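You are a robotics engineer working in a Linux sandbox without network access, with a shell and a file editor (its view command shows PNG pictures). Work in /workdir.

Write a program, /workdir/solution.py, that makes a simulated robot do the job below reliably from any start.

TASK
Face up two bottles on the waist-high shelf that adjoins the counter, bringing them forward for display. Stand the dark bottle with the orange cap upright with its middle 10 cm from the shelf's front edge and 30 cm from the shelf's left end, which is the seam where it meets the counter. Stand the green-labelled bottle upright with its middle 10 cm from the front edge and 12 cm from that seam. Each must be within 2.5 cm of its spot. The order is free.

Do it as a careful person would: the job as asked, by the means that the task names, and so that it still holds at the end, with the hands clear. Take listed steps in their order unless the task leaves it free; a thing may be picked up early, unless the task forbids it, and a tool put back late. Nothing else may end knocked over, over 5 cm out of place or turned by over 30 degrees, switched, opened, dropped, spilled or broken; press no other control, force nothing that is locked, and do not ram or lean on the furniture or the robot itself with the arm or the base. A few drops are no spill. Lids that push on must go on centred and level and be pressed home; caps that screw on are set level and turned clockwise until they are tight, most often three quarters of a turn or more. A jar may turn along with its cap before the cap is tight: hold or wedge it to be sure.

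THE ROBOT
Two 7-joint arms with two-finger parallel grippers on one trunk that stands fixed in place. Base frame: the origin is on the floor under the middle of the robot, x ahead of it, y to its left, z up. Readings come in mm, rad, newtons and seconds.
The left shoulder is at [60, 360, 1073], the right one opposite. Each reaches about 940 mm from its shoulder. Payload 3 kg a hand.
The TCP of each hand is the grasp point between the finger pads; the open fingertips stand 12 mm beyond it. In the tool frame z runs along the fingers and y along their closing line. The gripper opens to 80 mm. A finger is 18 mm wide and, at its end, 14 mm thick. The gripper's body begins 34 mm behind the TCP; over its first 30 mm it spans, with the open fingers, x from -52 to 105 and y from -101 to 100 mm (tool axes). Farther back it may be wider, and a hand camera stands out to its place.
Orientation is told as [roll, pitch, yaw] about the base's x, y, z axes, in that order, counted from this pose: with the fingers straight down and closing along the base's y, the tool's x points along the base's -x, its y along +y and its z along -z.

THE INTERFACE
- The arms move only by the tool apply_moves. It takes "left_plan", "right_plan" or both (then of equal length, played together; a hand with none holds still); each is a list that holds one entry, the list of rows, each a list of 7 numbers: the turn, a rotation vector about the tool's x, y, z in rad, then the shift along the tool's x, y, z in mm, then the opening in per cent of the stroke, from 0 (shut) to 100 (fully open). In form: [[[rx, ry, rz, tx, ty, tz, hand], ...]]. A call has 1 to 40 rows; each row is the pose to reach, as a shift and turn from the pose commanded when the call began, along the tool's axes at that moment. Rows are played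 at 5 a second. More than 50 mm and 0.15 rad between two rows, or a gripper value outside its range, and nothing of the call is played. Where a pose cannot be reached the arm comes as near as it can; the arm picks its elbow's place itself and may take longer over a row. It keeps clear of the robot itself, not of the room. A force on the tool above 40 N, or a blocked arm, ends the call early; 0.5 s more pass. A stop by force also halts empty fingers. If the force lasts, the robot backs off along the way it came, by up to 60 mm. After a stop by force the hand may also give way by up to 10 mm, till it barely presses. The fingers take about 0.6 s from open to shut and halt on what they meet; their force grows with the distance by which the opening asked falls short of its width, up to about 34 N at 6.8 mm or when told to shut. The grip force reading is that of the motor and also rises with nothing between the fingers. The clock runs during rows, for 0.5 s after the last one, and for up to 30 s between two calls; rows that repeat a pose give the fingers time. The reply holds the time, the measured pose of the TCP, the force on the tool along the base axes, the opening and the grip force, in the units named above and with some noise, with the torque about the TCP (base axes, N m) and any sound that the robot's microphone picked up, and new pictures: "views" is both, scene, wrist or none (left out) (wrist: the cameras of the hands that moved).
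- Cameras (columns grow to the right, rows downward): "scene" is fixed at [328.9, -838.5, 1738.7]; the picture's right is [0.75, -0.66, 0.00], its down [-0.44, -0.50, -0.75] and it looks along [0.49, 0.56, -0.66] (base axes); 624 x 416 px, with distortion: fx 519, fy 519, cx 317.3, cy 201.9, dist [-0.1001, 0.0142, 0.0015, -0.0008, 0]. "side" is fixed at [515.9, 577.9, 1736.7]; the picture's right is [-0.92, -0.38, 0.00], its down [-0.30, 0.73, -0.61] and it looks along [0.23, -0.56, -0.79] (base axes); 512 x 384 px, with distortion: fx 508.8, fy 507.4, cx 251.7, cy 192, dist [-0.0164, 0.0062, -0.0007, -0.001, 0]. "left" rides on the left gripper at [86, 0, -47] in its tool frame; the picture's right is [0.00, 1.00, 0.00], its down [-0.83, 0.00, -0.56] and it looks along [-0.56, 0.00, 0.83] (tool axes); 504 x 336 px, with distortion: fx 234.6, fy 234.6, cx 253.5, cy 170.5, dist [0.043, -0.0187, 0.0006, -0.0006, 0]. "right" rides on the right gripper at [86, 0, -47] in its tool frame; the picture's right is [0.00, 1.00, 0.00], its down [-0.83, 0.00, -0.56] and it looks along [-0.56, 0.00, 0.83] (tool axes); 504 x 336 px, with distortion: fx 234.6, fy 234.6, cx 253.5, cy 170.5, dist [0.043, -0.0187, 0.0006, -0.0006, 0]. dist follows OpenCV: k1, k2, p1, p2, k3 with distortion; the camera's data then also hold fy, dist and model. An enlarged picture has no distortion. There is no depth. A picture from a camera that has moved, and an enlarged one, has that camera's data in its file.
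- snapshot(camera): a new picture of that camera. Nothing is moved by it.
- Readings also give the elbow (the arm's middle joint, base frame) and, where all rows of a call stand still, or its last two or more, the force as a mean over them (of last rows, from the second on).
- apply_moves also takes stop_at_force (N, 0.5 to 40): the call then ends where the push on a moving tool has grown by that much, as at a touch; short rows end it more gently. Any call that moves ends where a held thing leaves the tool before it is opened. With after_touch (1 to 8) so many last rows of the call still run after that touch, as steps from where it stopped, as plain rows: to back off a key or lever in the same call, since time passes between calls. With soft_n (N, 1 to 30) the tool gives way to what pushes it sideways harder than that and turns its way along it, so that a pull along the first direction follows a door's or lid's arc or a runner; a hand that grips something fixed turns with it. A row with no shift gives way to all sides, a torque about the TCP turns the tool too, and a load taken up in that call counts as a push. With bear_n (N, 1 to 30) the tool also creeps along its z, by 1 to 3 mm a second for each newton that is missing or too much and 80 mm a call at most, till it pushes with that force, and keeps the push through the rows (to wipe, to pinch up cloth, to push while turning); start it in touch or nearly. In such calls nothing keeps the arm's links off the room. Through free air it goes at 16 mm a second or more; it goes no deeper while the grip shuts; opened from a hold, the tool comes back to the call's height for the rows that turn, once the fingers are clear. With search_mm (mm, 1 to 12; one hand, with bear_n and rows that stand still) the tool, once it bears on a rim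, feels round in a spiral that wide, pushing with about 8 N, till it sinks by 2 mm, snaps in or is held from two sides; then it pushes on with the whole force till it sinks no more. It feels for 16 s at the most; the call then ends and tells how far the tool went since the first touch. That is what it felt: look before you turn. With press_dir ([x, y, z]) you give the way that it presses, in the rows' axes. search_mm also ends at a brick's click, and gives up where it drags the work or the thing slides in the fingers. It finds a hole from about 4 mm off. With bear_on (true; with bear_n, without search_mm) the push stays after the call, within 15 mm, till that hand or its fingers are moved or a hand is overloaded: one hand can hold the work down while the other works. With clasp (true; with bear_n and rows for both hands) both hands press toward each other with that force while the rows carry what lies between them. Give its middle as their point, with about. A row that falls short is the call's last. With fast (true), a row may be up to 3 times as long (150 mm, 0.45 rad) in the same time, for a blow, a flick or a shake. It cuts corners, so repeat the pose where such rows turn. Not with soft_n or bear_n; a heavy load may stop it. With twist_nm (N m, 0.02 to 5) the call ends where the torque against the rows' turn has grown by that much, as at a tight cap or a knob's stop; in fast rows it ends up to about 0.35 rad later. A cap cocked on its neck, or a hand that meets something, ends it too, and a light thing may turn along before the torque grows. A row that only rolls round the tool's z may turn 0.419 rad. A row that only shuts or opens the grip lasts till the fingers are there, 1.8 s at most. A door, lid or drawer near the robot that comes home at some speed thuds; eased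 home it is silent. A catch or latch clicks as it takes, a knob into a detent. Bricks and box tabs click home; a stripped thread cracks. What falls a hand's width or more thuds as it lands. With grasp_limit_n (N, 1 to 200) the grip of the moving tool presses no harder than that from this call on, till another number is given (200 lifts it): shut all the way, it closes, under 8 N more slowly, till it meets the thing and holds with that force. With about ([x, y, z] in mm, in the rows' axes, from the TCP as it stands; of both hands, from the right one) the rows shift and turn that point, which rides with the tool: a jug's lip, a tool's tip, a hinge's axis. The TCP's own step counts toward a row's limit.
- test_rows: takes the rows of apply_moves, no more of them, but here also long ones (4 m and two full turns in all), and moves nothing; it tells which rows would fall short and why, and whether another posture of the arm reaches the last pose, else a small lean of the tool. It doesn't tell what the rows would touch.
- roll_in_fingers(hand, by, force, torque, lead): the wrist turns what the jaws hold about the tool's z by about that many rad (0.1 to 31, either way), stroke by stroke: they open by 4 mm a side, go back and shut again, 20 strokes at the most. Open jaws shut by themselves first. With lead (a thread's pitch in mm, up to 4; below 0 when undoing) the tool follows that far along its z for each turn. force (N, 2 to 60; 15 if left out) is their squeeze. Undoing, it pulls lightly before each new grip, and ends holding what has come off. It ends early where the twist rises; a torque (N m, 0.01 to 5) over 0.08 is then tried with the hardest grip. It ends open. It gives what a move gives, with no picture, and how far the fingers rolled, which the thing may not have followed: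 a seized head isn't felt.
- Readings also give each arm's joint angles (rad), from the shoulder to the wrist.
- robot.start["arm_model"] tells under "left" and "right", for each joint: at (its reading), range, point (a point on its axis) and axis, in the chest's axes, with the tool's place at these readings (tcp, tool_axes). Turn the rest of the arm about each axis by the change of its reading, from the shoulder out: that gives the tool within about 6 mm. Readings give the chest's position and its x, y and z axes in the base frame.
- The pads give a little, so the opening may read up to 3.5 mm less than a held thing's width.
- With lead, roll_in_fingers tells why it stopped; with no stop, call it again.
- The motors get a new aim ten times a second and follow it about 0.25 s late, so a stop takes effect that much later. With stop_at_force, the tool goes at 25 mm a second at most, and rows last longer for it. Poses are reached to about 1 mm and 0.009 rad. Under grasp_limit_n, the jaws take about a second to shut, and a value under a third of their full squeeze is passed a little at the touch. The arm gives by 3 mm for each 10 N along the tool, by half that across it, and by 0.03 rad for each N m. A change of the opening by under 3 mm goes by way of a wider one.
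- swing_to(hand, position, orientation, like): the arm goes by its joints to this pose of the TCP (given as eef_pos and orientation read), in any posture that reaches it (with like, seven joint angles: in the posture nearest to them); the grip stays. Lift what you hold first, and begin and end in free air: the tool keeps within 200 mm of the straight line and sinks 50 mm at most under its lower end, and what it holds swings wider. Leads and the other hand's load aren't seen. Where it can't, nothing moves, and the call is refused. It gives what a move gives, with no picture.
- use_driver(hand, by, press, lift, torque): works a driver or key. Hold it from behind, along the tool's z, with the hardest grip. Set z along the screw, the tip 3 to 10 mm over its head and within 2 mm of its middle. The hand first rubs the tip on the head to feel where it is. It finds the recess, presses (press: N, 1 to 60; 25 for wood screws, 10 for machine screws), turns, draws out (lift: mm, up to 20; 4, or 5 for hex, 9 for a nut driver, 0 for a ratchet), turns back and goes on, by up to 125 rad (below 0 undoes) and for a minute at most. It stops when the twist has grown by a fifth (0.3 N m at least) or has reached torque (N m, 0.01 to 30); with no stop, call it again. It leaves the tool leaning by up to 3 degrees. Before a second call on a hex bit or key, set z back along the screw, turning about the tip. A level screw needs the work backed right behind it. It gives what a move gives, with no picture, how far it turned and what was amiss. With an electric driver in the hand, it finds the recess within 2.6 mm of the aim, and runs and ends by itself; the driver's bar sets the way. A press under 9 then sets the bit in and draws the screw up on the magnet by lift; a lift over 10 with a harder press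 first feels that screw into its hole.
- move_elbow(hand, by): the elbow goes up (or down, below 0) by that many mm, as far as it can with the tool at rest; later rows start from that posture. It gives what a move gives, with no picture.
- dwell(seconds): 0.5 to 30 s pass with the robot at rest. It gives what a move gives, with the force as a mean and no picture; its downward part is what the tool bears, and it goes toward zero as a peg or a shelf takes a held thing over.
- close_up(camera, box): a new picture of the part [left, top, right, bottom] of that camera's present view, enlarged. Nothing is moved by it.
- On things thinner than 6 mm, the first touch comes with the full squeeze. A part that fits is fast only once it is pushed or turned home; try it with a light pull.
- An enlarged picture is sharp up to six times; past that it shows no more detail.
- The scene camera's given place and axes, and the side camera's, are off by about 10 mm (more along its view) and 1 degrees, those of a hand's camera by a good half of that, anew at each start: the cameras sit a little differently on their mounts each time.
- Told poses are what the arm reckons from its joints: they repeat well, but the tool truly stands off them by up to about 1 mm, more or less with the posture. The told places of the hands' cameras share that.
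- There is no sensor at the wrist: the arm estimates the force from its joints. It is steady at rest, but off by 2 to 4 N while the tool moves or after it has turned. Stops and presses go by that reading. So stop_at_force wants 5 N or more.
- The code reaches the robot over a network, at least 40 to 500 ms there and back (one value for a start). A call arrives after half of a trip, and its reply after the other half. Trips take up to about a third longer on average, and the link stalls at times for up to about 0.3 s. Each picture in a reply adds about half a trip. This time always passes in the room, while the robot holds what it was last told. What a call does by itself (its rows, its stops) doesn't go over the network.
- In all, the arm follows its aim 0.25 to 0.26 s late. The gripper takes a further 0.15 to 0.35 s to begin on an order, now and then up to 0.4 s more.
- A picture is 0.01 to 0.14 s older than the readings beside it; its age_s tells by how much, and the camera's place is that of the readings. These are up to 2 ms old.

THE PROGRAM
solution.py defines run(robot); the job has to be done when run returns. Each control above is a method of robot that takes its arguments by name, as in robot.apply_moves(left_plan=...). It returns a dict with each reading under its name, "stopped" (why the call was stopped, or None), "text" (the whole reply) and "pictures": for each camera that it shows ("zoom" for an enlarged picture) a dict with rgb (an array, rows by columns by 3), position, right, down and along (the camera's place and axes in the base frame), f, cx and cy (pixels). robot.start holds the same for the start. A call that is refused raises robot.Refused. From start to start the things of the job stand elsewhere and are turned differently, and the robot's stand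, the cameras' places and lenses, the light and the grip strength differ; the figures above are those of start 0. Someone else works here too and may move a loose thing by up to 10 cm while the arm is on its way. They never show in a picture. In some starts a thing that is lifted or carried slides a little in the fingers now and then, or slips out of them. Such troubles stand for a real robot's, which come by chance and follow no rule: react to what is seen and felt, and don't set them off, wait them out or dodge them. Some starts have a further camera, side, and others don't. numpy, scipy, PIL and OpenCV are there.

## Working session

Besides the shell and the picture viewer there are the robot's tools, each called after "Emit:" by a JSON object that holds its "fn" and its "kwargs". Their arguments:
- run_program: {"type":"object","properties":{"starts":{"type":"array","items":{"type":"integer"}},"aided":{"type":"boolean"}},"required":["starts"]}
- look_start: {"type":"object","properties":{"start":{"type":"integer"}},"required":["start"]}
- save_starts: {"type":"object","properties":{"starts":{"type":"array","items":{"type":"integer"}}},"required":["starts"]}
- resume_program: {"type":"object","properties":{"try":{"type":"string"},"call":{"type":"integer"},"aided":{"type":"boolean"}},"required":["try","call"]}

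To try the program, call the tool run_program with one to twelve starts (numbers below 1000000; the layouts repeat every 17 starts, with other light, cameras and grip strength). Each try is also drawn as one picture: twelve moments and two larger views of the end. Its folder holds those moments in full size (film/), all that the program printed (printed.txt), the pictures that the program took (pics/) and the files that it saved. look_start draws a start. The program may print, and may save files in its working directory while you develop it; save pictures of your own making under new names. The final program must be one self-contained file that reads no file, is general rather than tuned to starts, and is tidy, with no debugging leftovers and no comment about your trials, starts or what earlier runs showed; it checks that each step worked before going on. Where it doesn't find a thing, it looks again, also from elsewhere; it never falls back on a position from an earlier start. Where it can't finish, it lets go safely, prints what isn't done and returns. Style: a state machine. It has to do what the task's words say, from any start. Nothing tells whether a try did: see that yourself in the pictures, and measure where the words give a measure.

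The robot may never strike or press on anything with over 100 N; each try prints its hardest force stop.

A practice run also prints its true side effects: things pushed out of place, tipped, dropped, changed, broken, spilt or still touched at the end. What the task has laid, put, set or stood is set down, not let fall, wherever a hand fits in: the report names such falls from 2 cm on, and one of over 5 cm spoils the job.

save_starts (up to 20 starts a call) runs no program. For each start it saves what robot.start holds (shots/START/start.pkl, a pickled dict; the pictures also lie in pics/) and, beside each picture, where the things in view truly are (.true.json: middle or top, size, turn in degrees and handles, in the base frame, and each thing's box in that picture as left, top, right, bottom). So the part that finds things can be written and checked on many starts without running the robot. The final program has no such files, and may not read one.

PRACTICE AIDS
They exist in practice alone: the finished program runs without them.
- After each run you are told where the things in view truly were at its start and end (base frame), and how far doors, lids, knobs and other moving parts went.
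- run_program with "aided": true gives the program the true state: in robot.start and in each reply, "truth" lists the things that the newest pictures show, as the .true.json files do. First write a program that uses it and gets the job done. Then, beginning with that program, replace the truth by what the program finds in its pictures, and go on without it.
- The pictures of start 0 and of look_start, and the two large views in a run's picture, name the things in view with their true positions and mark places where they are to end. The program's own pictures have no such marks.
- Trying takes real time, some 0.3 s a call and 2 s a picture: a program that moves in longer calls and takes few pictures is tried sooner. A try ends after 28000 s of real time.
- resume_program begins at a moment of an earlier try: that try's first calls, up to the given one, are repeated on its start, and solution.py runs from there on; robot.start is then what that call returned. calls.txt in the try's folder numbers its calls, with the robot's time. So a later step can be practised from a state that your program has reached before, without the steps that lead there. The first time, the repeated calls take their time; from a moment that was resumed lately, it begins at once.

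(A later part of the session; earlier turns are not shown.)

Emit:
{"fn": "run_program", "kwargs": {"starts": [11,12,14,15,16,30]}}

```text
start 11: the program ran to its end; ended at 101 s after 60 calls; force stops 0; side effects: none; picture: runs/006_start11/film.png
truly, at the start (base frame, mm): lutein bottle middle [925.0, -68.0, 979.0], turned 126.0 degrees; left bay main shelf top [810.0, -282.0, 930.0], turned -90.0 degrees; spirulina bottle middle [924.0, 135.0, 974.0], turned -75.0 degrees; bottle cap middle [495.0, 270.0, 1016.0], turned -90.0 degrees; bottle cap middle [600.0, 310.0, 1008.0], turned -110.0 degrees; bottle cap middle [510.0, 420.0, 1036.0], turned -80.0 degrees; calcium bottle middle [495.0, 270.0, 976.0], turned -90.0 degrees; vitamin bottle middle [600.0, 310.0, 971.0], turned -110.0 degrees; price card middle [690.0, -128.0, 930.0], turned -86.0 degrees; collagen bottle middle [510.0, 420.0, 987.0], turned -80.0 degrees; price card middle [697.0, -318.0, 930.0], turned -89.0 degrees; bottle cap middle [485.0, 530.0, 1017.0], turned -70.0 degrees; bottle cap middle [590.0, 560.0, 1032.0], turned -50.0 degrees; price card middle [696.0, 71.0, 930.0], turned -88.0 degrees; fish oil bottle middle [485.0, 530.0, 975.0], turned -70.0 degrees; price card middle [692.0, 460.0, 930.0], turned -92.0 degrees
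truly, at the end (base frame, mm): lutein bottle middle [759.0, -113.0, 979.0], turned 127.0 degrees; left bay main shelf top [810.0, -282.0, 930.0], turned -90.0 degrees; spirulina bottle middle [762.0, 67.0, 974.0], turned -68.0 degrees; bottle cap middle [495.0, 270.0, 1016.0], turned -90.0 degrees; collagen bottle middle [510.0, 420.0, 987.0], turned -80.0 degrees; bottle cap middle [600.0, 310.0, 1008.0], turned -110.0 degrees; calcium bottle middle [495.0, 270.0, 976.0], turned -90.0 degrees; fish oil bottle middle [485.0, 530.0, 975.0], turned -70.0 degrees; vitamin bottle middle [600.0, 310.0, 971.0], turned -110.0 degrees; iron bottle middle [590.0, 560.0, 985.0], turned -50.0 degrees; price card middle [692.0, 460.0, 930.0], turned -92.0 degrees; price card middle [697.0, -318.0, 930.0], turned -89.0 degrees; price card middle [696.0, -558.0, 930.0], turned -92.0 degrees; bottle cap middle [822.0, -522.0, 1032.0], turned -95.0 degrees; bottle cap middle [490.0, 770.0, 1009.0], turned -60.0 degrees; price card middle [692.0, 620.0, 930.0], turned -89.0 degrees

start 12: the program ran to its end; ended at 83 s after 73 calls; force stops 0; side effects: none; picture: runs/006_start12/film.png
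truly, at the start (base frame, mm): lutein bottle middle [913.0, 23.0, 979.0], turned -85.0 degrees; left bay main shelf top [810.0, -232.0, 930.0], turned -90.0 degrees; spirulina bottle middle [924.0, 185.0, 974.0], turned -75.0 degrees; bottle cap middle [495.0, 320.0, 1016.0], turned -90.0 degrees; calcium bottle middle [495.0, 320.0, 976.0], turned -90.0 degrees; bottle cap middle [600.0, 360.0, 1008.0], turned -110.0 degrees; bottle cap middle [510.0, 470.0, 1036.0], turned -80.0 degrees; price card middle [697.0, -268.0, 930.0], turned -89.0 degrees; vitamin bottle middle [600.0, 360.0, 971.0], turned -110.0 degrees; price card middle [690.0, -78.0, 930.0], turned -86.0 degrees; collagen bottle middle [510.0, 470.0, 987.0], turned -80.0 degrees; bottle cap middle [822.0, -472.0, 1032.0], turned -95.0 degrees; bottle cap middle [931.0, -245.0, 1008.0], turned -82.0 degrees; bottle cap middle [931.0, -293.0, 1008.0], turned -90.0 degrees; fish oil bottle middle [485.0, 580.0, 975.0], turned -70.0 degrees; price card middle [696.0, 121.0, 930.0], turned -88.0 degrees
truly, at the end (base frame, mm): lutein bottle middle [913.0, 23.0, 979.0], turned -85.0 degrees; left bay main shelf top [810.0, -232.0, 930.0], turned -90.0 degrees; spirulina bottle middle [924.0, 185.0, 974.0], turned -75.0 degrees; bottle cap middle [510.0, 470.0, 1036.0], turned -80.0 degrees; bottle cap middle [600.0, 360.0, 1008.0], turned -110.0 degrees; bottle cap middle [485.0, 580.0, 1017.0], turned -70.0 degrees; vitamin bottle middle [600.0, 360.0, 971.0], turned -110.0 degrees; fish oil bottle middle [485.0, 580.0, 975.0], turned -70.0 degrees; bottle cap middle [590.0, 610.0, 1032.0], turned -50.0 degrees; iron bottle middle [590.0, 610.0, 985.0], turned -50.0 degrees; price card middle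 [696.0, -508.0, 930.0], turned -92.0 degrees; price card middle [692.0, 510.0, 930.0], turned -92.0 degrees; price card middle [697.0, -268.0, 930.0], turned -89.0 degrees; bottle cap middle [822.0, -472.0, 1032.0], turned -95.0 degrees; iron bottle middle [822.0, -472.0, 985.0], turned -95.0 degrees; price card middle [696.0, 121.0, 930.0], turned -88.0 degrees
Not done: the dark bottle with the orange cap was not seen standing on its spot.
Not done: the green-labelled bottle was not seen standing on its spot.

start 14: the program ran to its end; ended at 88 s after 41 calls; force stops 0; side effects: none; picture: runs/006_start14/film.png
truly, at the start (base frame, mm): lutein bottle middle [920.0, 63.0, 979.0], turned -15.0 degrees; left bay main shelf top [810.0, -182.0, 930.0], turned -90.0 degrees; spirulina bottle middle [924.0, 235.0, 974.0], turned -75.0 degrees; bottle cap middle [495.0, 370.0, 1016.0], turned -90.0 degrees; bottle cap middle [600.0, 410.0, 1008.0], turned -110.0 degrees; calcium bottle middle [495.0, 370.0, 976.0], turned -90.0 degrees; vitamin bottle middle [600.0, 410.0, 971.0], turned -110.0 degrees; price card middle [697.0, -218.0, 930.0], turned -89.0 degrees; bottle cap middle [510.0, 520.0, 1036.0], turned -80.0 degrees; price card middle [690.0, -28.0, 930.0], turned -86.0 degrees; collagen bottle middle [510.0, 520.0, 987.0], turned -80.0 degrees; price card middle [696.0, 171.0, 930.0], turned -88.0 degrees; bottle cap middle [485.0, 630.0, 1017.0], turned -70.0 degrees; bottle cap middle [822.0, -422.0, 1032.0], turned -95.0 degrees; bottle cap middle [931.0, -195.0, 1008.0], turned -82.0 degrees; bottle cap middle [931.0, -243.0, 1008.0], turned -90.0 degrees
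truly, at the end (base frame, mm): lutein bottle middle [763.0, -13.0, 979.0], turned -16.0 degrees; left bay main shelf top [810.0, -182.0, 930.0], turned -90.0 degrees; spirulina bottle middle [761.0, 167.0, 974.0], turned -75.0 degrees; bottle cap middle [495.0, 370.0, 1016.0], turned -90.0 degrees; bottle cap middle [510.0, 520.0, 1036.0], turned -80.0 degrees; calcium bottle middle [495.0, 370.0, 976.0], turned -90.0 degrees; bottle cap middle [600.0, 410.0, 1008.0], turned -110.0 degrees; collagen bottle middle [510.0, 520.0, 987.0], turned -80.0 degrees; vitamin bottle middle [600.0, 410.0, 971.0], turned -110.0 degrees; bottle cap middle [485.0, 630.0, 1017.0], turned -70.0 degrees; fish oil bottle middle [485.0, 630.0, 975.0], turned -70.0 degrees; bottle cap middle [590.0, 660.0, 1032.0], turned -50.0 degrees; price card middle [696.0, -458.0, 930.0], turned -92.0 degrees; iron bottle middle [590.0, 660.0, 985.0], turned -50.0 degrees; price card middle [692.0, 560.0, 930.0], turned -92.0 degrees; bottle cap middle [822.0, -422.0, 1032.0], turned -95.0 degrees

start 15: the program ran to its end; ended at 79 s after 45 calls; force stops 0; side effects: none; picture: runs/006_start15/film.png
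truly, at the start (base frame, mm): lutein bottle middle [919.0, -58.0, 979.0], turned -146.0 degrees; left bay main shelf top [810.0, -282.0, 930.0], turned -90.0 degrees; spirulina bottle middle [924.0, 135.0, 974.0], turned -75.0 degrees; bottle cap middle [495.0, 270.0, 1016.0], turned -90.0 degrees; bottle cap middle [600.0, 310.0, 1008.0], turned -110.0 degrees; calcium bottle middle [495.0, 270.0, 976.0], turned -90.0 degrees; bottle cap middle [510.0, 420.0, 1036.0], turned -80.0 degrees; vitamin bottle middle [600.0, 310.0, 971.0], turned -110.0 degrees; collagen bottle middle [510.0, 420.0, 987.0], turned -80.0 degrees; price card middle [696.0, 71.0, 930.0], turned -88.0 degrees; price card middle [691.0, -128.0, 930.0], turned -86.0 degrees; fish oil bottle middle [485.0, 530.0, 975.0], turned -70.0 degrees; bottle cap middle [590.0, 560.0, 1032.0], turned -50.0 degrees; price card middle [692.0, 460.0, 930.0], turned -92.0 degrees; iron bottle middle [590.0, 560.0, 985.0], turned -50.0 degrees; price card middle [697.0, -318.0, 930.0], turned -88.0 degrees
truly, at the end (base frame, mm): lutein bottle middle [760.0, -114.0, 979.0], turned -146.0 degrees; left bay main shelf top [810.0, -282.0, 930.0], turned -90.0 degrees; spirulina bottle middle [773.0, 70.0, 974.0], turned -56.0 degrees; bottle cap middle [510.0, 420.0, 1036.0], turned -80.0 degrees; bottle cap middle [495.0, 270.0, 1016.0], turned -90.0 degrees; collagen bottle middle [510.0, 420.0, 987.0], turned -80.0 degrees; calcium bottle middle [495.0, 270.0, 976.0], turned -90.0 degrees; bottle cap middle [590.0, 560.0, 1032.0], turned -50.0 degrees; price card middle [692.0, 460.0, 930.0], turned -92.0 degrees; price card middle [697.0, -318.0, 930.0], turned -88.0 degrees; price card middle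 [696.0, -558.0, 930.0], turned -92.0 degrees; bottle cap middle [823.0, -522.0, 1032.0], turned -95.0 degrees; price card middle [692.0, 620.0, 930.0], turned -89.0 degrees

start 16: the program ran to its end; ended at 85 s after 45 calls; force stops 0; side effects: none; picture: runs/006_start16/film.png
truly, at the start (base frame, mm): lutein bottle middle [918.0, -1.0, 979.0], turned 167.0 degrees; left bay main shelf top [810.0, -282.0, 930.0], turned -90.0 degrees; spirulina bottle middle [924.0, 135.0, 974.0], turned -75.0 degrees; bottle cap middle [600.0, 310.0, 1008.0], turned -110.0 degrees; bottle cap middle [510.0, 420.0, 1036.0], turned -80.0 degrees; bottle cap middle [495.0, 270.0, 1016.0], turned -90.0 degrees; vitamin bottle middle [600.0, 310.0, 971.0], turned -110.0 degrees; calcium bottle middle [495.0, 270.0, 976.0], turned -90.0 degrees; collagen bottle middle [510.0, 420.0, 987.0], turned -80.0 degrees; price card middle [692.0, 460.0, 930.0], turned -92.0 degrees; iron bottle middle [590.0, 560.0, 985.0], turned -50.0 degrees; fish oil bottle middle [485.0, 530.0, 975.0], turned -70.0 degrees; bottle cap middle [918.0, 330.0, 1032.0], turned -84.0 degrees; bottle cap middle [918.0, 270.0, 1032.0], turned -77.0 degrees; price card middle [696.0, 71.0, 930.0], turned -88.0 degrees; price card middle [691.0, -128.0, 930.0], turned -86.0 degrees
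truly, at the end (base frame, mm): lutein bottle middle [762.0, -111.0, 979.0], turned 173.0 degrees; left bay main shelf top [810.0, -282.0, 930.0], turned -90.0 degrees; spirulina bottle middle [760.0, 66.0, 974.0], turned -75.0 degrees; bottle cap middle [510.0, 420.0, 1036.0], turned -80.0 degrees; bottle cap middle [495.0, 270.0, 1016.0], turned -90.0 degrees; collagen bottle middle [510.0, 420.0, 987.0], turned -80.0 degrees; bottle cap middle [485.0, 530.0, 1017.0], turned -70.0 degrees; calcium bottle middle [495.0, 270.0, 976.0], turned -90.0 degrees; fish oil bottle middle [485.0, 530.0, 975.0], turned -70.0 degrees; bottle cap middle [590.0, 560.0, 1032.0], turned -50.0 degrees; vitamin bottle middle [600.0, 310.0, 971.0], turned -110.0 degrees; iron bottle middle [590.0, 560.0, 985.0], turned -50.0 degrees; price card middle [697.0, -318.0, 930.0], turned -88.0 degrees; price card middle [696.0, -558.0, 930.0], turned -92.0 degrees; bottle cap middle [823.0, -522.0, 1032.0], turned -95.0 degrees; bottle cap middle [490.0, 770.0, 1009.0], turned -60.0 degrees

start 30: the program ran to its end; ended at 76 s after 41 calls; force stops 0; side effects: none; picture: runs/006_start30/film.png
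truly, at the start (base frame, mm): lutein bottle middle [978.0, 163.0, 979.0], turned 143.0 degrees; left bay main shelf top [860.0, -132.0, 930.0], turned -90.0 degrees; spirulina bottle middle [974.0, 285.0, 974.0], turned -75.0 degrees; bottle cap middle [545.0, 420.0, 1016.0], turned -90.0 degrees; bottle cap middle [650.0, 460.0, 1008.0], turned -110.0 degrees; calcium bottle middle [545.0, 420.0, 976.0], turned -90.0 degrees; bottle cap middle [560.0, 570.0, 1036.0], turned -80.0 degrees; vitamin bottle middle [650.0, 460.0, 971.0], turned -110.0 degrees; collagen bottle middle [560.0, 570.0, 987.0], turned -80.0 degrees; price card middle [747.0, -168.0, 930.0], turned -88.0 degrees; price card middle [741.0, 22.0, 930.0], turned -86.0 degrees; bottle cap middle [535.0, 680.0, 1017.0], turned -70.0 degrees; price card middle [746.0, 221.0, 930.0], turned -88.0 degrees; bottle cap middle [640.0, 710.0, 1032.0], turned -50.0 degrees; fish oil bottle middle [535.0, 680.0, 975.0], turned -70.0 degrees; price card middle [742.0, 610.0, 930.0], turned -92.0 degrees
truly, at the end (base frame, mm): lutein bottle middle [809.0, 35.0, 979.0], turned 143.0 degrees; left bay main shelf top [860.0, -132.0, 930.0], turned -90.0 degrees; spirulina bottle middle [814.0, 215.0, 974.0], turned -80.0 degrees; bottle cap middle [545.0, 420.0, 1016.0], turned -90.0 degrees; calcium bottle middle [545.0, 420.0, 976.0], turned -90.0 degrees; bottle cap middle [650.0, 460.0, 1008.0], turned -110.0 degrees; collagen bottle middle [560.0, 570.0, 987.0], turned -80.0 degrees; vitamin bottle middle [650.0, 460.0, 971.0], turned -110.0 degrees; bottle cap middle [535.0, 680.0, 1017.0], turned -70.0 degrees; fish oil bottle middle [535.0, 680.0, 975.0], turned -70.0 degrees; price card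 middle [746.0, -408.0, 930.0], turned -92.0 degrees; bottle cap middle [640.0, 710.0, 1032.0], turned -50.0 degrees; price card middle [746.0, 221.0, 930.0], turned -88.0 degrees; iron bottle middle [640.0, 710.0, 985.0], turned -50.0 degrees; bottle cap middle [814.0, 215.0, 1013.0], turned -80.0 degrees
```

```bash
cd /workdir; cat dev/main.py
```

```text
"""Bring two bottles forward on a shop shelf.

Lengths are in mm and in the robot's base frame unless a name says otherwise.
"""
from dataclasses import dataclass
from enum import Enum, auto
from itertools import product

import cv2
import numpy as np
from scipy.optimize import least_squares
from scipy.spatial.transform import Rotation

UP = np.array([0.0, 0.0, 1.0])
SHELF_HEIGHT = 930.0
SHELF_DEPTH = 300.0
HEADROOM = 410.0        # from the shelf up to the lip of the next one
STRIP_INSET = 5.0       # a dark strip runs this far behind the front edge
BODY_RADIUS = 26.0
CAP_RADIUS = 20.5
ABOVE_LABEL = 36.0      # a bottle's shoulder and cap


@dataclass(frozen=True)
class Product:
    """A kind of bottle. It is known by one coloured band: its cap or its label."""
    name: str
    spot: tuple         # from the front edge, from the seam
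    hues: tuple         # of the band, in degrees
    tint: tuple         # weights of red, green and blue that bring the band out
    band_radius: float
    band_heights: tuple
    cap_heights: tuple


PRODUCTS = (
    Product("dark bottle with the orange cap", (100.0, 300.0), (16, 32), (1, 0, -1),
            20.1, (88.0, 101.0), (88.0, 101.0)),
    Product("green-labelled bottle", (100.0, 120.0), (125, 175), (-1, 1, 0),
            25.3, (4.8, 59.7), (74.0, 92.0)),
)

# Points of an open finger's pad on its outline in the hand camera (tool frame).
PAD_TIP = np.array([0.0, 49.0, 16.4])
PAD_BULGE = np.array([-11.2, 42.3, 14.1])


# ---------------------------------------------------------------- seeing

class View:
    """A white-balanced picture with its geometry, corrected for the camera's mount."""

    def __init__(self, picture, mount=(0.0, 0.0, 0.0, 0.0)):
        self.picture = picture
        self.lens = np.array([[picture["f"], 0, picture["cx"]],
                              [0, picture.get("fy", picture["f"]), picture["cy"]],
                              [0, 0, 1]], float)
        self.distortion = np.array(picture.get("dist", np.zeros(5)), float)
        rgb = np.asarray(picture["rgb"], np.float32)
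        self.rgb = rgb / np.maximum(np.median(rgb.reshape(-1, 3), axis=0), 1)
        self.grey = self.rgb.mean(axis=2)
        self.hsv = cv2.cvtColor(cv2.GaussianBlur(self.rgb, (0, 0), 1.0), cv2.COLOR_RGB2HSV)
        self.remount(mount)

    def remount(self, mount):
        """Shift the camera along its own axes (mount[:3]) and roll it (mount[3])."""
        axes = np.array([self.picture[key] for key in ("right", "down", "along")], float)
        self.position = np.asarray(self.picture["position"]) + np.asarray(mount[:3]) @ axes
        self.axes = Rotation.from_euler("z", mount[3]).as_matrix() @ axes

    def rays(self, pixels):
        pixels = np.asarray(pixels, float).reshape(-1, 1, 2)
        flat = cv2.undistortPoints(pixels, self.lens, self.distortion)[:, 0]
        return np.column_stack([flat, np.ones(len(flat))]) @ self.axes

    def pixels(self, points):
        """Where points show; those far outside the field of view come out off the picture."""
        local = (np.asarray(points) - self.position) @ self.axes.T
        x, y = np.moveaxis(np.clip(local[..., :2] / np.maximum(local[..., 2:], 1), -1.4, 1.4), -1, 0)
        k1, k2, p1, p2, k3 = self.distortion
        r2 = x * x + y * y
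        gain = 1 + r2 * (k1 + r2 * (k2 + r2 * k3))
        bent = np.stack([x * gain + 2 * p1 * x * y + p2 * (r2 + 2 * x * x),
                         y * gain + 2 * p2 * x * y + p1 * (r2 + 2 * y * y)], axis=-1)
        return bent * self.lens.diagonal()[:2] + self.lens[:2, 2]

    def sample(self, image, points):
        """The image's values at a grid of points, NaN where it doesn't show them."""
        return cv2.remap(image.astype(np.float32), self.pixels(points).astype(np.float32), None,
                         cv2.INTER_LINEAR, borderValue=np.nan)

    def coloured(self, hues=(0, 360), saturation=0.25):
        hue, strength, value = cv2.split(self.hsv)
        return (hue >= hues[0]) & (hue <= hues[1]) & (strength > saturation) & (strength * value > 0.07)


def morph(mask, operation, size):
    kernel = cv2.getStructuringElement(cv2.MORPH_ELLIPSE, (size, size))
    return cv2.morphologyEx(mask.astype(np.uint8), operation, kernel) > 0


def blobs(mask, least_area):
    """The mask's connected parts, the largest first."""
    count, labels, stats, _ = cv2.connectedComponentsWithStats(mask.astype(np.uint8))
    areas = stats[:, cv2.CC_STAT_AREA]
    return [labels == i for i in sorted(range(1, count), key=lambda i: -areas[i]) if areas[i] >= least_area]


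def pad_marks(view, tip, side):
    """The pixels of a dark pad's tip edge and of its inner bulge, or None. tip: where it is expected."""
    rows, columns = np.indices(view.grey.shape)
    window = (abs(columns - tip[0]) < 70) & (rows > tip[1] - 45)
    dark = morph(view.grey < 0.58 * np.percentile(view.grey[window], 70), cv2.MORPH_OPEN, 9)
    pads = blobs(dark & window, 500)
    if not pads:
        return None
    top = rows[pads[0]].min()
    pad = pads[0] & (rows < top + 35)
    edge = pad & (rows == top + 3)
    inward = np.where(pad, -side * columns, -np.inf)
    bulge = inward == inward.max()
    if not (15 < edge.sum() < 45 and 800 < pad.sum() < 1800):
        return None
    middle = int(columns[edge].mean())
    return np.array([[middle, pad[:, middle - 5:middle + 6].argmax(axis=0).mean() - 0.5],
                     [columns[bulge].mean(), rows[bulge].mean()]])


def find_mount(picture, position, axes):
    """How a hand camera is off its told place, from where it shows the open fingers; or None."""
    view = View(picture)
    points = np.array([[position + axes @ (mark * [1, side, 1]) for mark in (PAD_TIP, PAD_BULGE)]
                       for side in (-1, 1)])
    marks = [pad_marks(view, view.pixels(pad[0]), side) for pad, side in zip(points, (-1, 1))]
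    if any(mark is None for mark in marks):
        return None

    def misses(mount):
        view.remount(mount)
        return np.ravel((view.pixels(points) - marks) * [[0.2, 1], [1, 0.2]])

    fit = least_squares(misses, np.zeros(4), x_scale=[1, 1, 1, 0.01])
    return fit.x if abs(fit.fun).max() < 0.6 and np.linalg.norm(fit.x[:3]) < 35 else None


def band_outline(view, kind, blob):
    """The outline of a coloured patch at half its colour's strength, in pixels."""
    tint = cv2.GaussianBlur(view.rgb @ np.float32(kind.tint), (0, 0), 0.6)
    tint = np.where(morph(blob, cv2.MORPH_DILATE, 7), tint / np.median(tint[blob]), 0)
    fine = cv2.resize(tint, None, fx=3, fy=3, interpolation=cv2.INTER_LINEAR) > 0.5
    contours, _ = cv2.findContours(fine.astype(np.uint8), cv2.RETR_EXTERNAL, cv2.CHAIN_APPROX_NONE)
    return (np.concatenate(contours)[::3, 0] - 1) / 3


def fit_bottle(view, kind, outline):
    """Fit a standing bottle to its band's outline. Gives its foot and the share of the band's rim found."""
    rays = view.rays(outline)
    bearings = np.arctan2(rays[:, 1], rays[:, 0])
    slopes = rays[:, 2] / np.hypot(rays[:, 0], rays[:, 1])
    radius, focal = kind.band_radius, view.lens[0, 0]
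    low, high = np.array(kind.band_heights) + SHELF_HEIGHT - view.position[2]
    is_cap = kind.band_heights == kind.cap_heights

    def rim(distance, rise, off):
        """The slopes of the band's lower and upper edge at these angles off its middle."""
        chord = np.sqrt(np.maximum(radius ** 2 - (distance * np.sin(off)) ** 2, 0))
        near, far = distance * np.cos(off) - chord, distance * np.cos(off) + chord
        return (low + rise) / near, (high + rise) / (far if is_cap and high + rise < 0 else near)

    def misses(guess):
        bearing, distance, rise, blur = guess
        off, half = bearings - bearing, np.arcsin(radius / distance)
        bottom, top = rim(distance, rise, np.clip(off, -half, half))
        outside = focal * np.max([abs(off) - half, slopes - top, bottom - slopes], axis=0) - blur
        return np.append(outside, np.repeat([rise / (1 + 0.012 * distance), blur], len(outside) // 6))

    distance = np.clip(radius / np.sin(max(np.ptp(bearings), 0.01) / 2), 50, 1400)
    rise = (slopes.min() + slopes.max()) / 2 * distance - (low + high) / 2
    guess = [(bearings.min() + bearings.max()) / 2, distance, rise, 0]
    for loss in ("soft_l1", "cauchy"):
        guess = least_squares(misses, guess, loss=loss, f_scale=0.7, x_scale=[0.01, 5, 2, 0.5], max_nfev=40,
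                              bounds=([-4, 40, -np.inf, -2], [4, 1500, np.inf, 2])).x
    bearing, distance, rise, _ = guess

    off = np.linspace(-1, 1, 12) * np.arcsin(radius / distance)
    grid = np.stack(np.broadcast_arrays(bearing + off, np.linspace(*rim(distance, rise, off), 12)), axis=-1)
    border = np.concatenate([grid[0, 1:-1], grid[-1, 1:-1], grid[1:-1, 0], grid[1:-1, -1]])
    gaps = focal * np.linalg.norm(border[:, None] - np.column_stack([bearings, slopes]), axis=2).min(axis=1)
    foot = np.append((view.position + distance * heading(bearing))[:2], SHELF_HEIGHT + rise)
    return foot, np.mean(gaps < 1.2 + 0.04 * focal * radius / distance)


def find_bottle(view, kind):
    """The foot of that bottle, if the view shows it standing on the shelf; else None."""
    mask = morph(morph(view.coloured(kind.hues), cv2.MORPH_OPEN, 3), cv2.MORPH_CLOSE, 7)
    for blob in blobs(mask, 50)[:6]:
        foot, share = fit_bottle(view, kind, band_outline(view, kind, blob))
        if share > 0.8 and abs(foot[2] - SHELF_HEIGHT) < 10:
            return np.append(foot[:2], SHELF_HEIGHT)
    return None


def heading(yaw):
    return np.array([np.cos(yaw), np.sin(yaw), 0.0])


@dataclass
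class Shelf:
    """The corner where the seam meets the front edge, and the way into the shelf."""
    corner: np.ndarray
    yaw: float

    def point(self, depth, along, height=0.0):
        """The place so far behind the front edge, right of the seam and above the board."""
        return (self.corner + np.multiply.outer(depth, heading(self.yaw))
                + np.multiply.outer(along, heading(self.yaw - np.pi / 2)) + np.multiply.outer(height, UP))

    def grid(self, depths, alongs):
        return self.point(*np.meshgrid(depths, alongs, indexing="ij"))

    def depth(self, points):
        return (points - self.corner) @ heading(self.yaw)

    def along(self, points):
        return (points - self.corner) @ heading(self.yaw - np.pi / 2)


def dark_line(plan, axis, reach):
    """By what share each cell of a plan is darker than both cells that far from it along the axis."""
    flanks = np.minimum(np.roll(plan, reach, axis), np.roll(plan, -reach, axis))
    return np.nan_to_num(1 - plan / np.maximum(flanks, 0.3)) * (flanks > 0.3)


def share_ahead(mask, axis, first, last):
    """The share of set cells among those from first to last cells further along the axis."""
    total = np.cumsum(mask, axis)
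    index = np.arange(mask.shape[axis])
    return (total.take(index + last, axis, mode="clip") - total.take(index + first, axis, mode="clip")) / (last - first)


def find_shelf(view):
    """Find, in a plan of the board's plane, where the front strip ends at the seam; or None."""
    best, shelf = 0.55, None
    for yaw in np.radians(np.arange(-12, 13, 2)):
        frame = Shelf(np.append(view.position[:2], SHELF_HEIGHT), yaw)
        ground = frame.grid(np.arange(0, 700, 2), np.arange(-450, 450, 2))
        plan = view.sample(cv2.GaussianBlur(view.grey, (0, 0), 0.6), ground)
        strip = morph(dark_line(plan, 0, 4) > 0.15, cv2.MORPH_DILATE, 3)
        seam = morph(dark_line(plan, 1, 3) > 0.08, cv2.MORPH_DILATE, 3)
        front = share_ahead(strip, 1, 5, 100)
        rival = share_ahead(front > 0.8, 0, 8, 80) > 0
        score = front * (1 - share_ahead(strip, 1, -25, -5)) * share_ahead(seam, 0, 8, 100) * ~rival
        score = cv2.blur(score, (3, 3))
        if score.max() > best:
            best, shelf = score.max(), Shelf(ground[np.unravel_index(score.argmax(), score.shape)], yaw)
    return shelf and refine_shelf(view, shelf)


def refine_shelf(view, shelf):
    """Set the corner and the direction by the darkest course of the strip and of the seam."""
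    across, course = np.arange(-12, 12.1, 0.5), np.arange(20, 220, 2.0)

    def darkest(plan):
        return across[cv2.GaussianBlur(np.nan_to_num(plan, nan=1), (0, 0), 3).argmin(axis=0)]

    strip = darkest(view.sample(view.grey, shelf.grid(across, course)))
    seam = darkest(view.sample(view.grey, shelf.grid(course, across)).T)
    depth, along, turn = least_squares(
        lambda fit: np.concatenate([fit[0] + fit[2] * course - strip, fit[1] - fit[2] * course - seam]),
        [np.median(strip), np.median(seam), 0], loss="cauchy", x_scale=[1, 1, 0.01]).x
    return Shelf(shelf.point(depth - STRIP_INSET, along), shelf.yaw + turn)


def bottle_points(kind, foot):
    """Points on a standing bottle's surface."""
    ring = np.array([heading(angle) for angle in np.linspace(0, 2 * np.pi, 16, endpoint=False)])
    neck, top = kind.cap_heights
    levels = [(BODY_RADIUS, 0), (BODY_RADIUS, 35), (BODY_RADIUS, neck - 12), (CAP_RADIUS, top)]
    return np.concatenate([foot + radius * ring + height * UP for radius, height in levels])


def find_goods(view, shelf, bottles):
    """Points round the other goods on the shelf and on the counter beside it, known by their labels."""
    labels = (view.coloured() & (view.hsv[..., 2] < 1.1)).astype(np.uint8)
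    for kind, foot in bottles.items():
        hull = cv2.convexHull(view.pixels(bottle_points(kind, foot)).astype(np.int32))
        cv2.fillConvexPoly(labels, hull, 0)
    labels = morph(morph(labels, cv2.MORPH_OPEN, 5), cv2.MORPH_CLOSE, 9)
    ground = shelf.grid(np.arange(60, SHELF_DEPTH, 4), np.arange(-250, 700, 4))
    hits = [view.sample(labels, ground + height * UP) > 0.5 for height in range(8, 100, 4)]
    label_top = 6 + 4 * np.cumprod(hits, axis=0).sum(axis=0)
    points = [np.empty((0, 3))]
    for blob in blobs(label_top > 30, 20):
        contours, _ = cv2.findContours(blob.astype(np.uint8), cv2.RETR_EXTERNAL, cv2.CHAIN_APPROX_NONE)
        columns, rows = contours[0][::3, 0].T
        top = label_top[blob].max() + ABOVE_LABEL
        points += [ground[rows, columns] + height * UP for height in (top / 2, top)]
    return np.concatenate(points)


# ---------------------------------------------------------------- planning
# A pose is [x, y, z, yaw, dip]: the fingers point along yaw, dip below the level, and close levelly.
# The hand's camera then hangs under the hand and looks at what stands below the fingertips.

FINGERS_DOWN = np.diag([-1.0, 1.0, -1.0])
WRIST_BEHIND, WRIST_ASIDE = 207.0, 88.0     # from the TCP to the wrist joint
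ARM_LENGTH = 718.0                          # from the shoulder to the wrist joint, stretched

# Boxes round the hand, as the least and greatest x, y and z in the tool frame.
HAND_BOXES = np.array([
    [[-10, -56, -12], [10, 56, 12]],        # fingertips
    [[-11, -66, -34], [11, 66, -12]],       # fingers
    [[-21, -102, -60], [21, 102, -34]],     # palm
< truncated lines 315-359 >
..."""How one hand takes one bottle by its cap and carries it to its spot."""
    kind: Product
    hand: str
    grip: np.ndarray    # the pose in which the fingers close
    steepness: float    # of the way in and out
    carry: list         # poses from above the grip to above the spot
    room: float         # the least gap to anything else on the way
    cost: float

    def lookout(self, index, at=None):
        back, up = LOOKOUTS[index]
        return shifted(self.grip if at is None else at, back, up * self.steepness)


class Planner:
    """Picks the hand's direction and way for one bottle so that it is in reach and nothing is brushed."""

    def __init__(self, shelf, kind, bottles, goods):
        self.shelf, self.kind, self.foot = shelf, kind, bottles[kind]
        self.things = np.concatenate(
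            [goods] + [bottle_points(other, foot) for other, foot in bottles.items() if other != kind])
        lip = shelf.point(0.0, np.arange(0, 700, 40), HEADROOM)
        self.obstacles = np.concatenate([self.things, lip])

    def hand_room(self, poses):
        poses = along_path(poses)
        axes = tool_axes(poses)
        local = ((self.obstacles - poses[:, None, :3]) @ axes)[:, :, None]
        beyond = np.maximum(HAND_BOXES[:, 0] - local, local - HAND_BOXES[:, 1])
        gaps = np.linalg.norm(np.maximum(beyond, 0), axis=-1) + np.minimum(beyond.max(axis=-1), 0)
        corners = poses[:, None, :3] + HAND_CORNERS @ axes.transpose(0, 2, 1)
        return min(gaps.min(), SHELF_DEPTH - self.shelf.depth(corners).max(), corners[..., 2].min() - SHELF_HEIGHT)

    def bottle_room(self, poses):
        """The gap that the carried bottle keeps once it has left its place."""
        feet = along_path(poses, 10.0)[:, :2] - poses[0][:2] + self.foot[:2]
        gaps = np.linalg.norm(feet[:, None] - self.things[:, :2], axis=2).min(axis=1, initial=1e3) - BODY_RADIUS
        return gaps.min() if gaps.min() < gaps[0] else np.inf

    def carries(self, grip):
        """Ways to the spot: straight, forward first, or sideways first."""
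        start = shifted(grip, up=LIFT)
        way = make_pose(self.shelf.point(*self.kind.spot) - self.foot, 0, 0)
        inward = make_pose(heading(self.shelf.yaw), 0, 0)
        forward = (way @ inward) * inward
        return ([start, start + way], [start, start + forward, start + way],
                [start, start + way - 0.8 * forward, start + way])

    def roomiest(self, options, room_of):
        """The first option with ample room, else the one with the most; and that room."""
        best = (None, -np.inf)
        for option in options:
            best = max(best, (option, min(room_of(option), AMPLE_ROOM)), key=lambda pair: pair[1])
            if best[1] >= AMPLE_ROOM:
                break
        return best

    def grips(self, arms, near):
        """Grips with what they cost in reach and posture, the cheapest first."""
        cap = self.foot + (np.mean(self.kind.cap_heights) + 1) * UP
        grips = []
        for arm, turn, dip, short in product(arms, range(-40, 41, 5), range(26, 51, 4), (2.0, 6.0)):
            grip = shifted(make_pose(cap, self.shelf.yaw + np.radians(turn), np.radians(dip)), short)
            spare = spare_reach(arm.shoulder, grip)
            if spare > -10:
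                bearing = np.arctan2(*(cap - arm.shoulder)[1::-1])
                cost = (20 * abs(grip[3] - 0.6 * bearing) + 0.2 * abs(dip - 46) + 2 * short
                        + 0.8 * max(12 - spare, 0) + 6 * max(2 - spare, 0))
                if near is not None:
                    cost += 15 * abs(grip - near)[3:].sum()
                grips.append((cost, arm.hand, grip))
        return sorted(grips, key=lambda entry: entry[0])

    def plan(self, arms, near=None):
        """The best plan, or None where the bottle is out of reach. near: a grip to keep to, if it will do."""
        best = None
        for cost, hand, grip in self.grips(arms, near):
            if best and cost >= best.cost:
                break
            carry, carry_room = self.roomiest(
                self.carries(grip),
                lambda way: min(self.hand_room(way + [shifted(way[-1], up=-LIFT)]), self.bottle_room(way)))
            steepness, entry_room = self.roomiest((1.0, 2.0), lambda steep: min(
                self.hand_room([*(shifted(end, back, up * steep) for back, up in LOOKOUTS), end])
                for end in (grip, shifted(carry[-1], up=-LIFT))))
            room = min(carry_room, entry_room)
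            cost += 1.5 * (AMPLE_ROOM - room) + 6 * max(4 - room, 0)
            if not best or cost < best.cost:
                best = Plan(self.kind, hand, grip, steepness, carry, room, cost)
        return best


# ---------------------------------------------------------------- moving

OPEN, SHUT = 100, 0


class Arm:
    """One arm. It keeps the pose last commanded, from which the robot counts its rows."""

    def __init__(self, robot, hand):
        self.robot, self.hand = robot, hand
        self.reply = robot.start
        joint = robot.start["arm_model"][hand]["point"][1]
        self.shoulder = np.array(robot.start["chest position"]) + joint @ np.array(robot.start["chest axes"])
        self.commanded = self.measured()
        self.opening = OPEN
        self.mounts = []

    def reading(self, name):
        return np.array(self.reply[f"{self.hand}_{name}"])

    def measured(self):
        return self.reading("eef_pos"), Rotation.from_euler("xyz", self.reading("orientation")).as_matrix() @ FINGERS_DOWN

    def pose(self):
        position, axes = self.commanded
        yaw = np.arctan2(-axes[0, 1], axes[1, 1])
        return make_pose(position, yaw, np.arctan2(-axes[2, 2], axes[:, 2] @ heading(yaw)))

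    def play(self, rows, **options):
        self.reply = self.robot.apply_moves(**{f"{self.hand}_plan": [rows]}, **options)

    def move(self, pose, speed=150.0, **options):
        """Go straight to the pose, easing in and out. Tells whether the hand got there."""
        position, axes = self.commanded
        turn = Rotation.from_matrix(axes.T @ tool_axes(pose)).as_rotvec()
        shift = axes.T @ (pose[:3] - position)
        count = min(int(max(np.linalg.norm(shift) * 5 / speed, np.linalg.norm(turn) / 0.09)) + 2, 40)
        shares = (1 - np.cos(np.linspace(0, np.pi, count + 1)[1:])) / 2
        self.play([[*(share * np.append(turn, shift)).tolist(), self.opening] for share in shares], **options)
        position, axes = self.measured()
        there = (np.linalg.norm(position - pose[:3]) < 4
                 and Rotation.from_matrix(axes.T @ tool_axes(pose)).magnitude() < 0.04)
        whole = there and not self.reply["stopped"] and "out of reach" not in self.reply["text"]
        self.commanded = (pose[:3], tool_axes(pose)) if whole else (position, axes)
        return there and not self.reply["stopped"]

    def set_fingers(self, opening):
        self.opening = opening
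        self.play([[0, 0, 0, 0, 0, 0, opening]] * 2)
        if self.reply["stopped"]:
            self.commanded = self.measured()

    def holds_cap(self):
        return abs(self.reading("grip_width") - 2 * CAP_RADIUS) < 4.5

    def look(self, calibrate=False):
        """A view from the hand. With calibrate, the open fingers in it also correct the camera's mount."""
        picture = self.robot.snapshot(camera=self.hand)["pictures"][self.hand]
        mount = find_mount(picture, *self.measured()) if calibrate else None
        if mount is not None:
            self.mounts.append(mount)
        return View(picture, np.median(self.mounts, axis=0) if self.mounts else np.zeros(4))


# ---------------------------------------------------------------- the job

PARKING = {"left": make_pose([440, 380, 1190], 0, np.radians(80)),
           "right": make_pose([440, -420, 1190], 0, np.radians(80))}
SEARCH_PLACES = ((540, 140, 1150), (540, 20, 1150), (540, 280, 1150), (480, 80, 1180), (570, 200, 1120),
                 (520, -100, 1150), (520, 400, 1170))
# Places from which the shelf is surveyed: behind its front edge, right of the seam, above the board.
SURVEY_PLACES = {"left": ((-50, 150, 200), (-50, 40, 215), (-70, 250, 215), (-110, 120, 240)),
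                 "right": ((-50, 300, 200), (-50, 400, 215), (-70, 220, 215), (-110, 330, 240))}
SURVEY_DIP = np.radians(62)
NEAR_ENOUGH = 13.0
MOST_TRIES = 8


class State(Enum):
    PARK = auto()
    FIND_SHELF = auto()
    SURVEY = auto()
    CHOOSE = auto()
    APPROACH = auto()
    GRIP = auto()
    CARRY = auto()
    SET_DOWN = auto()
    RELEASE = auto()
    WITHDRAW = auto()
    FINISH = auto()
    END = auto()


class Job:
    """The state machine: each state is a method that does its step, checks it and names the next state."""

    def __init__(self, robot):
        self.robot = robot
        self.arms = {hand: Arm(robot, hand) for hand in PARKING}
        self.arm = self.arms["left"]
        self.shelf = None
        self.bottles = {}
        self.goods = np.empty((0, 3))
        self.plan = None
        self.tries = dict.fromkeys(PRODUCTS, 0)

    def run(self):
        state = State.PARK
        while state is not State.END:
            state = getattr(self, state.name.lower())()

    def use(self, hand):
        """Work with this hand from now on, with the other out of its way."""
        if hand != self.arm.hand:
            self.arm.move(PARKING[self.arm.hand])
            self.arm = self.arms[hand]

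    def survey_pose(self, place):
        return make_pose(self.shelf.point(*place), self.shelf.yaw, SURVEY_DIP)

    def survey_views(self, hands):
        """Views of the shelf from one place after the other, each by a calibrated camera."""
        for hand in hands:
            self.use(hand)
            for place in SURVEY_PLACES[hand]:
                self.arm.move(self.survey_pose(place))
                view = self.arm.look(calibrate=True)
                if self.arm.mounts:
                    yield view

    def unplaced(self):
        return [kind for kind in PRODUCTS if kind not in self.bottles
                or np.linalg.norm(self.bottles[kind] - self.shelf.point(*kind.spot)) > NEAR_ENOUGH]

    def park(self):
        """Draw the left hand back from the furniture and put the right one aside."""
        pose = self.arm.pose()
        self.arm.move(shifted(pose, back=max(pose[0] - SEARCH_PLACES[0][0], 0)))
        self.arms["right"].move(PARKING["right"])
        return State.FIND_SHELF

    def find_shelf(self):
        """Find the seam and the front edge from afar, then measure them from close by."""
        for place in SEARCH_PLACES:
            self.arm.move(make_pose(place, 0, SURVEY_DIP))
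            self.shelf = find_shelf(self.arm.look(calibrate=True))
            for view in self.survey_views(["left"] if self.shelf else []):
                shelf = find_shelf(view)
                if shelf and np.linalg.norm(shelf.corner - self.shelf.corner) < 35:
                    self.shelf = shelf
                    return State.SURVEY
        self.shelf = None
        return State.FINISH

    def survey(self):
        """See where the two bottles and their neighbours stand now."""
        self.bottles, views = {}, []
        for view in self.survey_views(["left", "right"]):
            views.append(view)
            for kind in PRODUCTS:
                if kind not in self.bottles and (foot := find_bottle(view, kind)) is not None:
                    self.bottles[kind] = foot
            if len(self.bottles) == len(PRODUCTS):
                break
        if views:
            self.goods = find_goods(views[0], self.shelf, self.bottles)
        return State.CHOOSE

    def choose(self):
        """Take the first bottle that is off its spot and has room, else the one with the most room."""
        plans = [Planner(self.shelf, kind, self.bottles, self.goods).plan(self.arms.values())
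                 for kind in self.unplaced() if kind in self.bottles and self.tries[kind] < MOST_TRIES]
        plans = [plan for plan in plans if plan and plan.room > -8]
        if not plans:
            return State.FINISH
        self.plan = max(plans, key=lambda plan: min(plan.room, 0))
        self.tries[self.plan.kind] += 1
        return State.APPROACH

    def approach(self):
        """Close in on the cap by stages, looking anew at each; begin afresh if a bottle has moved."""
        kind = self.plan.kind
        if self.plan.hand != self.arm.hand and not next(self.survey_views([self.plan.hand]), None):
            return State.SURVEY
        for index, speed in enumerate((120, 70, 50)):
            if not self.arm.move(self.plan.lookout(index), speed):
                return State.WITHDRAW
            view = self.arm.look()
            seen = {other: foot for other in self.bottles if (foot := find_bottle(view, other)) is not None}
            if kind not in seen or any(np.linalg.norm(foot - self.bottles[other]) > 20 for other, foot in seen.items()):
                return State.WITHDRAW
            self.bottles.update(seen)
            plan = Planner(self.shelf, kind, self.bottles, self.goods).plan([self.arm], self.plan.grip)
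            if not plan or plan.room < -8:
                return State.WITHDRAW
            self.plan = plan
        return State.GRIP if self.arm.move(self.plan.grip, 25, stop_at_force=10) else State.WITHDRAW

    def grip(self):
        """Close the fingers and check by their width that they have the cap."""
        self.arm.set_fingers(SHUT)
        return State.CARRY if self.arm.holds_cap() else State.RELEASE

    def carry(self):
        """Lift the bottle clear of the board and take it to its spot, checking that it stays in the hand."""
        for pose in self.plan.carry:
            arrived = self.arm.move(pose, 50)
            if not self.arm.holds_cap():
                return State.RELEASE
            if not arrived:
                break
        return State.SET_DOWN

    def set_down(self):
        """Lower the bottle until the board takes it."""
        pose = self.arm.pose()
        self.arm.move(shifted(pose, up=self.plan.grip[2] - 1 - pose[2]), 8, stop_at_force=6)
        return State.RELEASE

    def release(self):
        self.arm.set_fingers(OPEN)
        return State.WITHDRAW

    def withdraw(self):
        """Take the empty hand up and out of the shelf."""
        pose = self.arm.pose()
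        clear = self.plan.lookout(1)[2]
        if pose[2] < clear - 5:
            self.arm.move(shifted(pose, back=LOOKOUTS[2][0], up=clear - pose[2]), 60)
        pose = self.arm.pose()
        self.arm.move(self.survey_pose((-50, max(self.shelf.along(pose[:3]), 40), 200)))
        return State.SURVEY

    def finish(self):
        """Clear the hands and say what is left undone."""
        self.arm.move(PARKING[self.arm.hand])
        for kind in self.unplaced():
            print(f"Not done: the {kind.name} was not seen standing on its spot.")
        return State.END


def run(robot):
    Job(robot).run()
```

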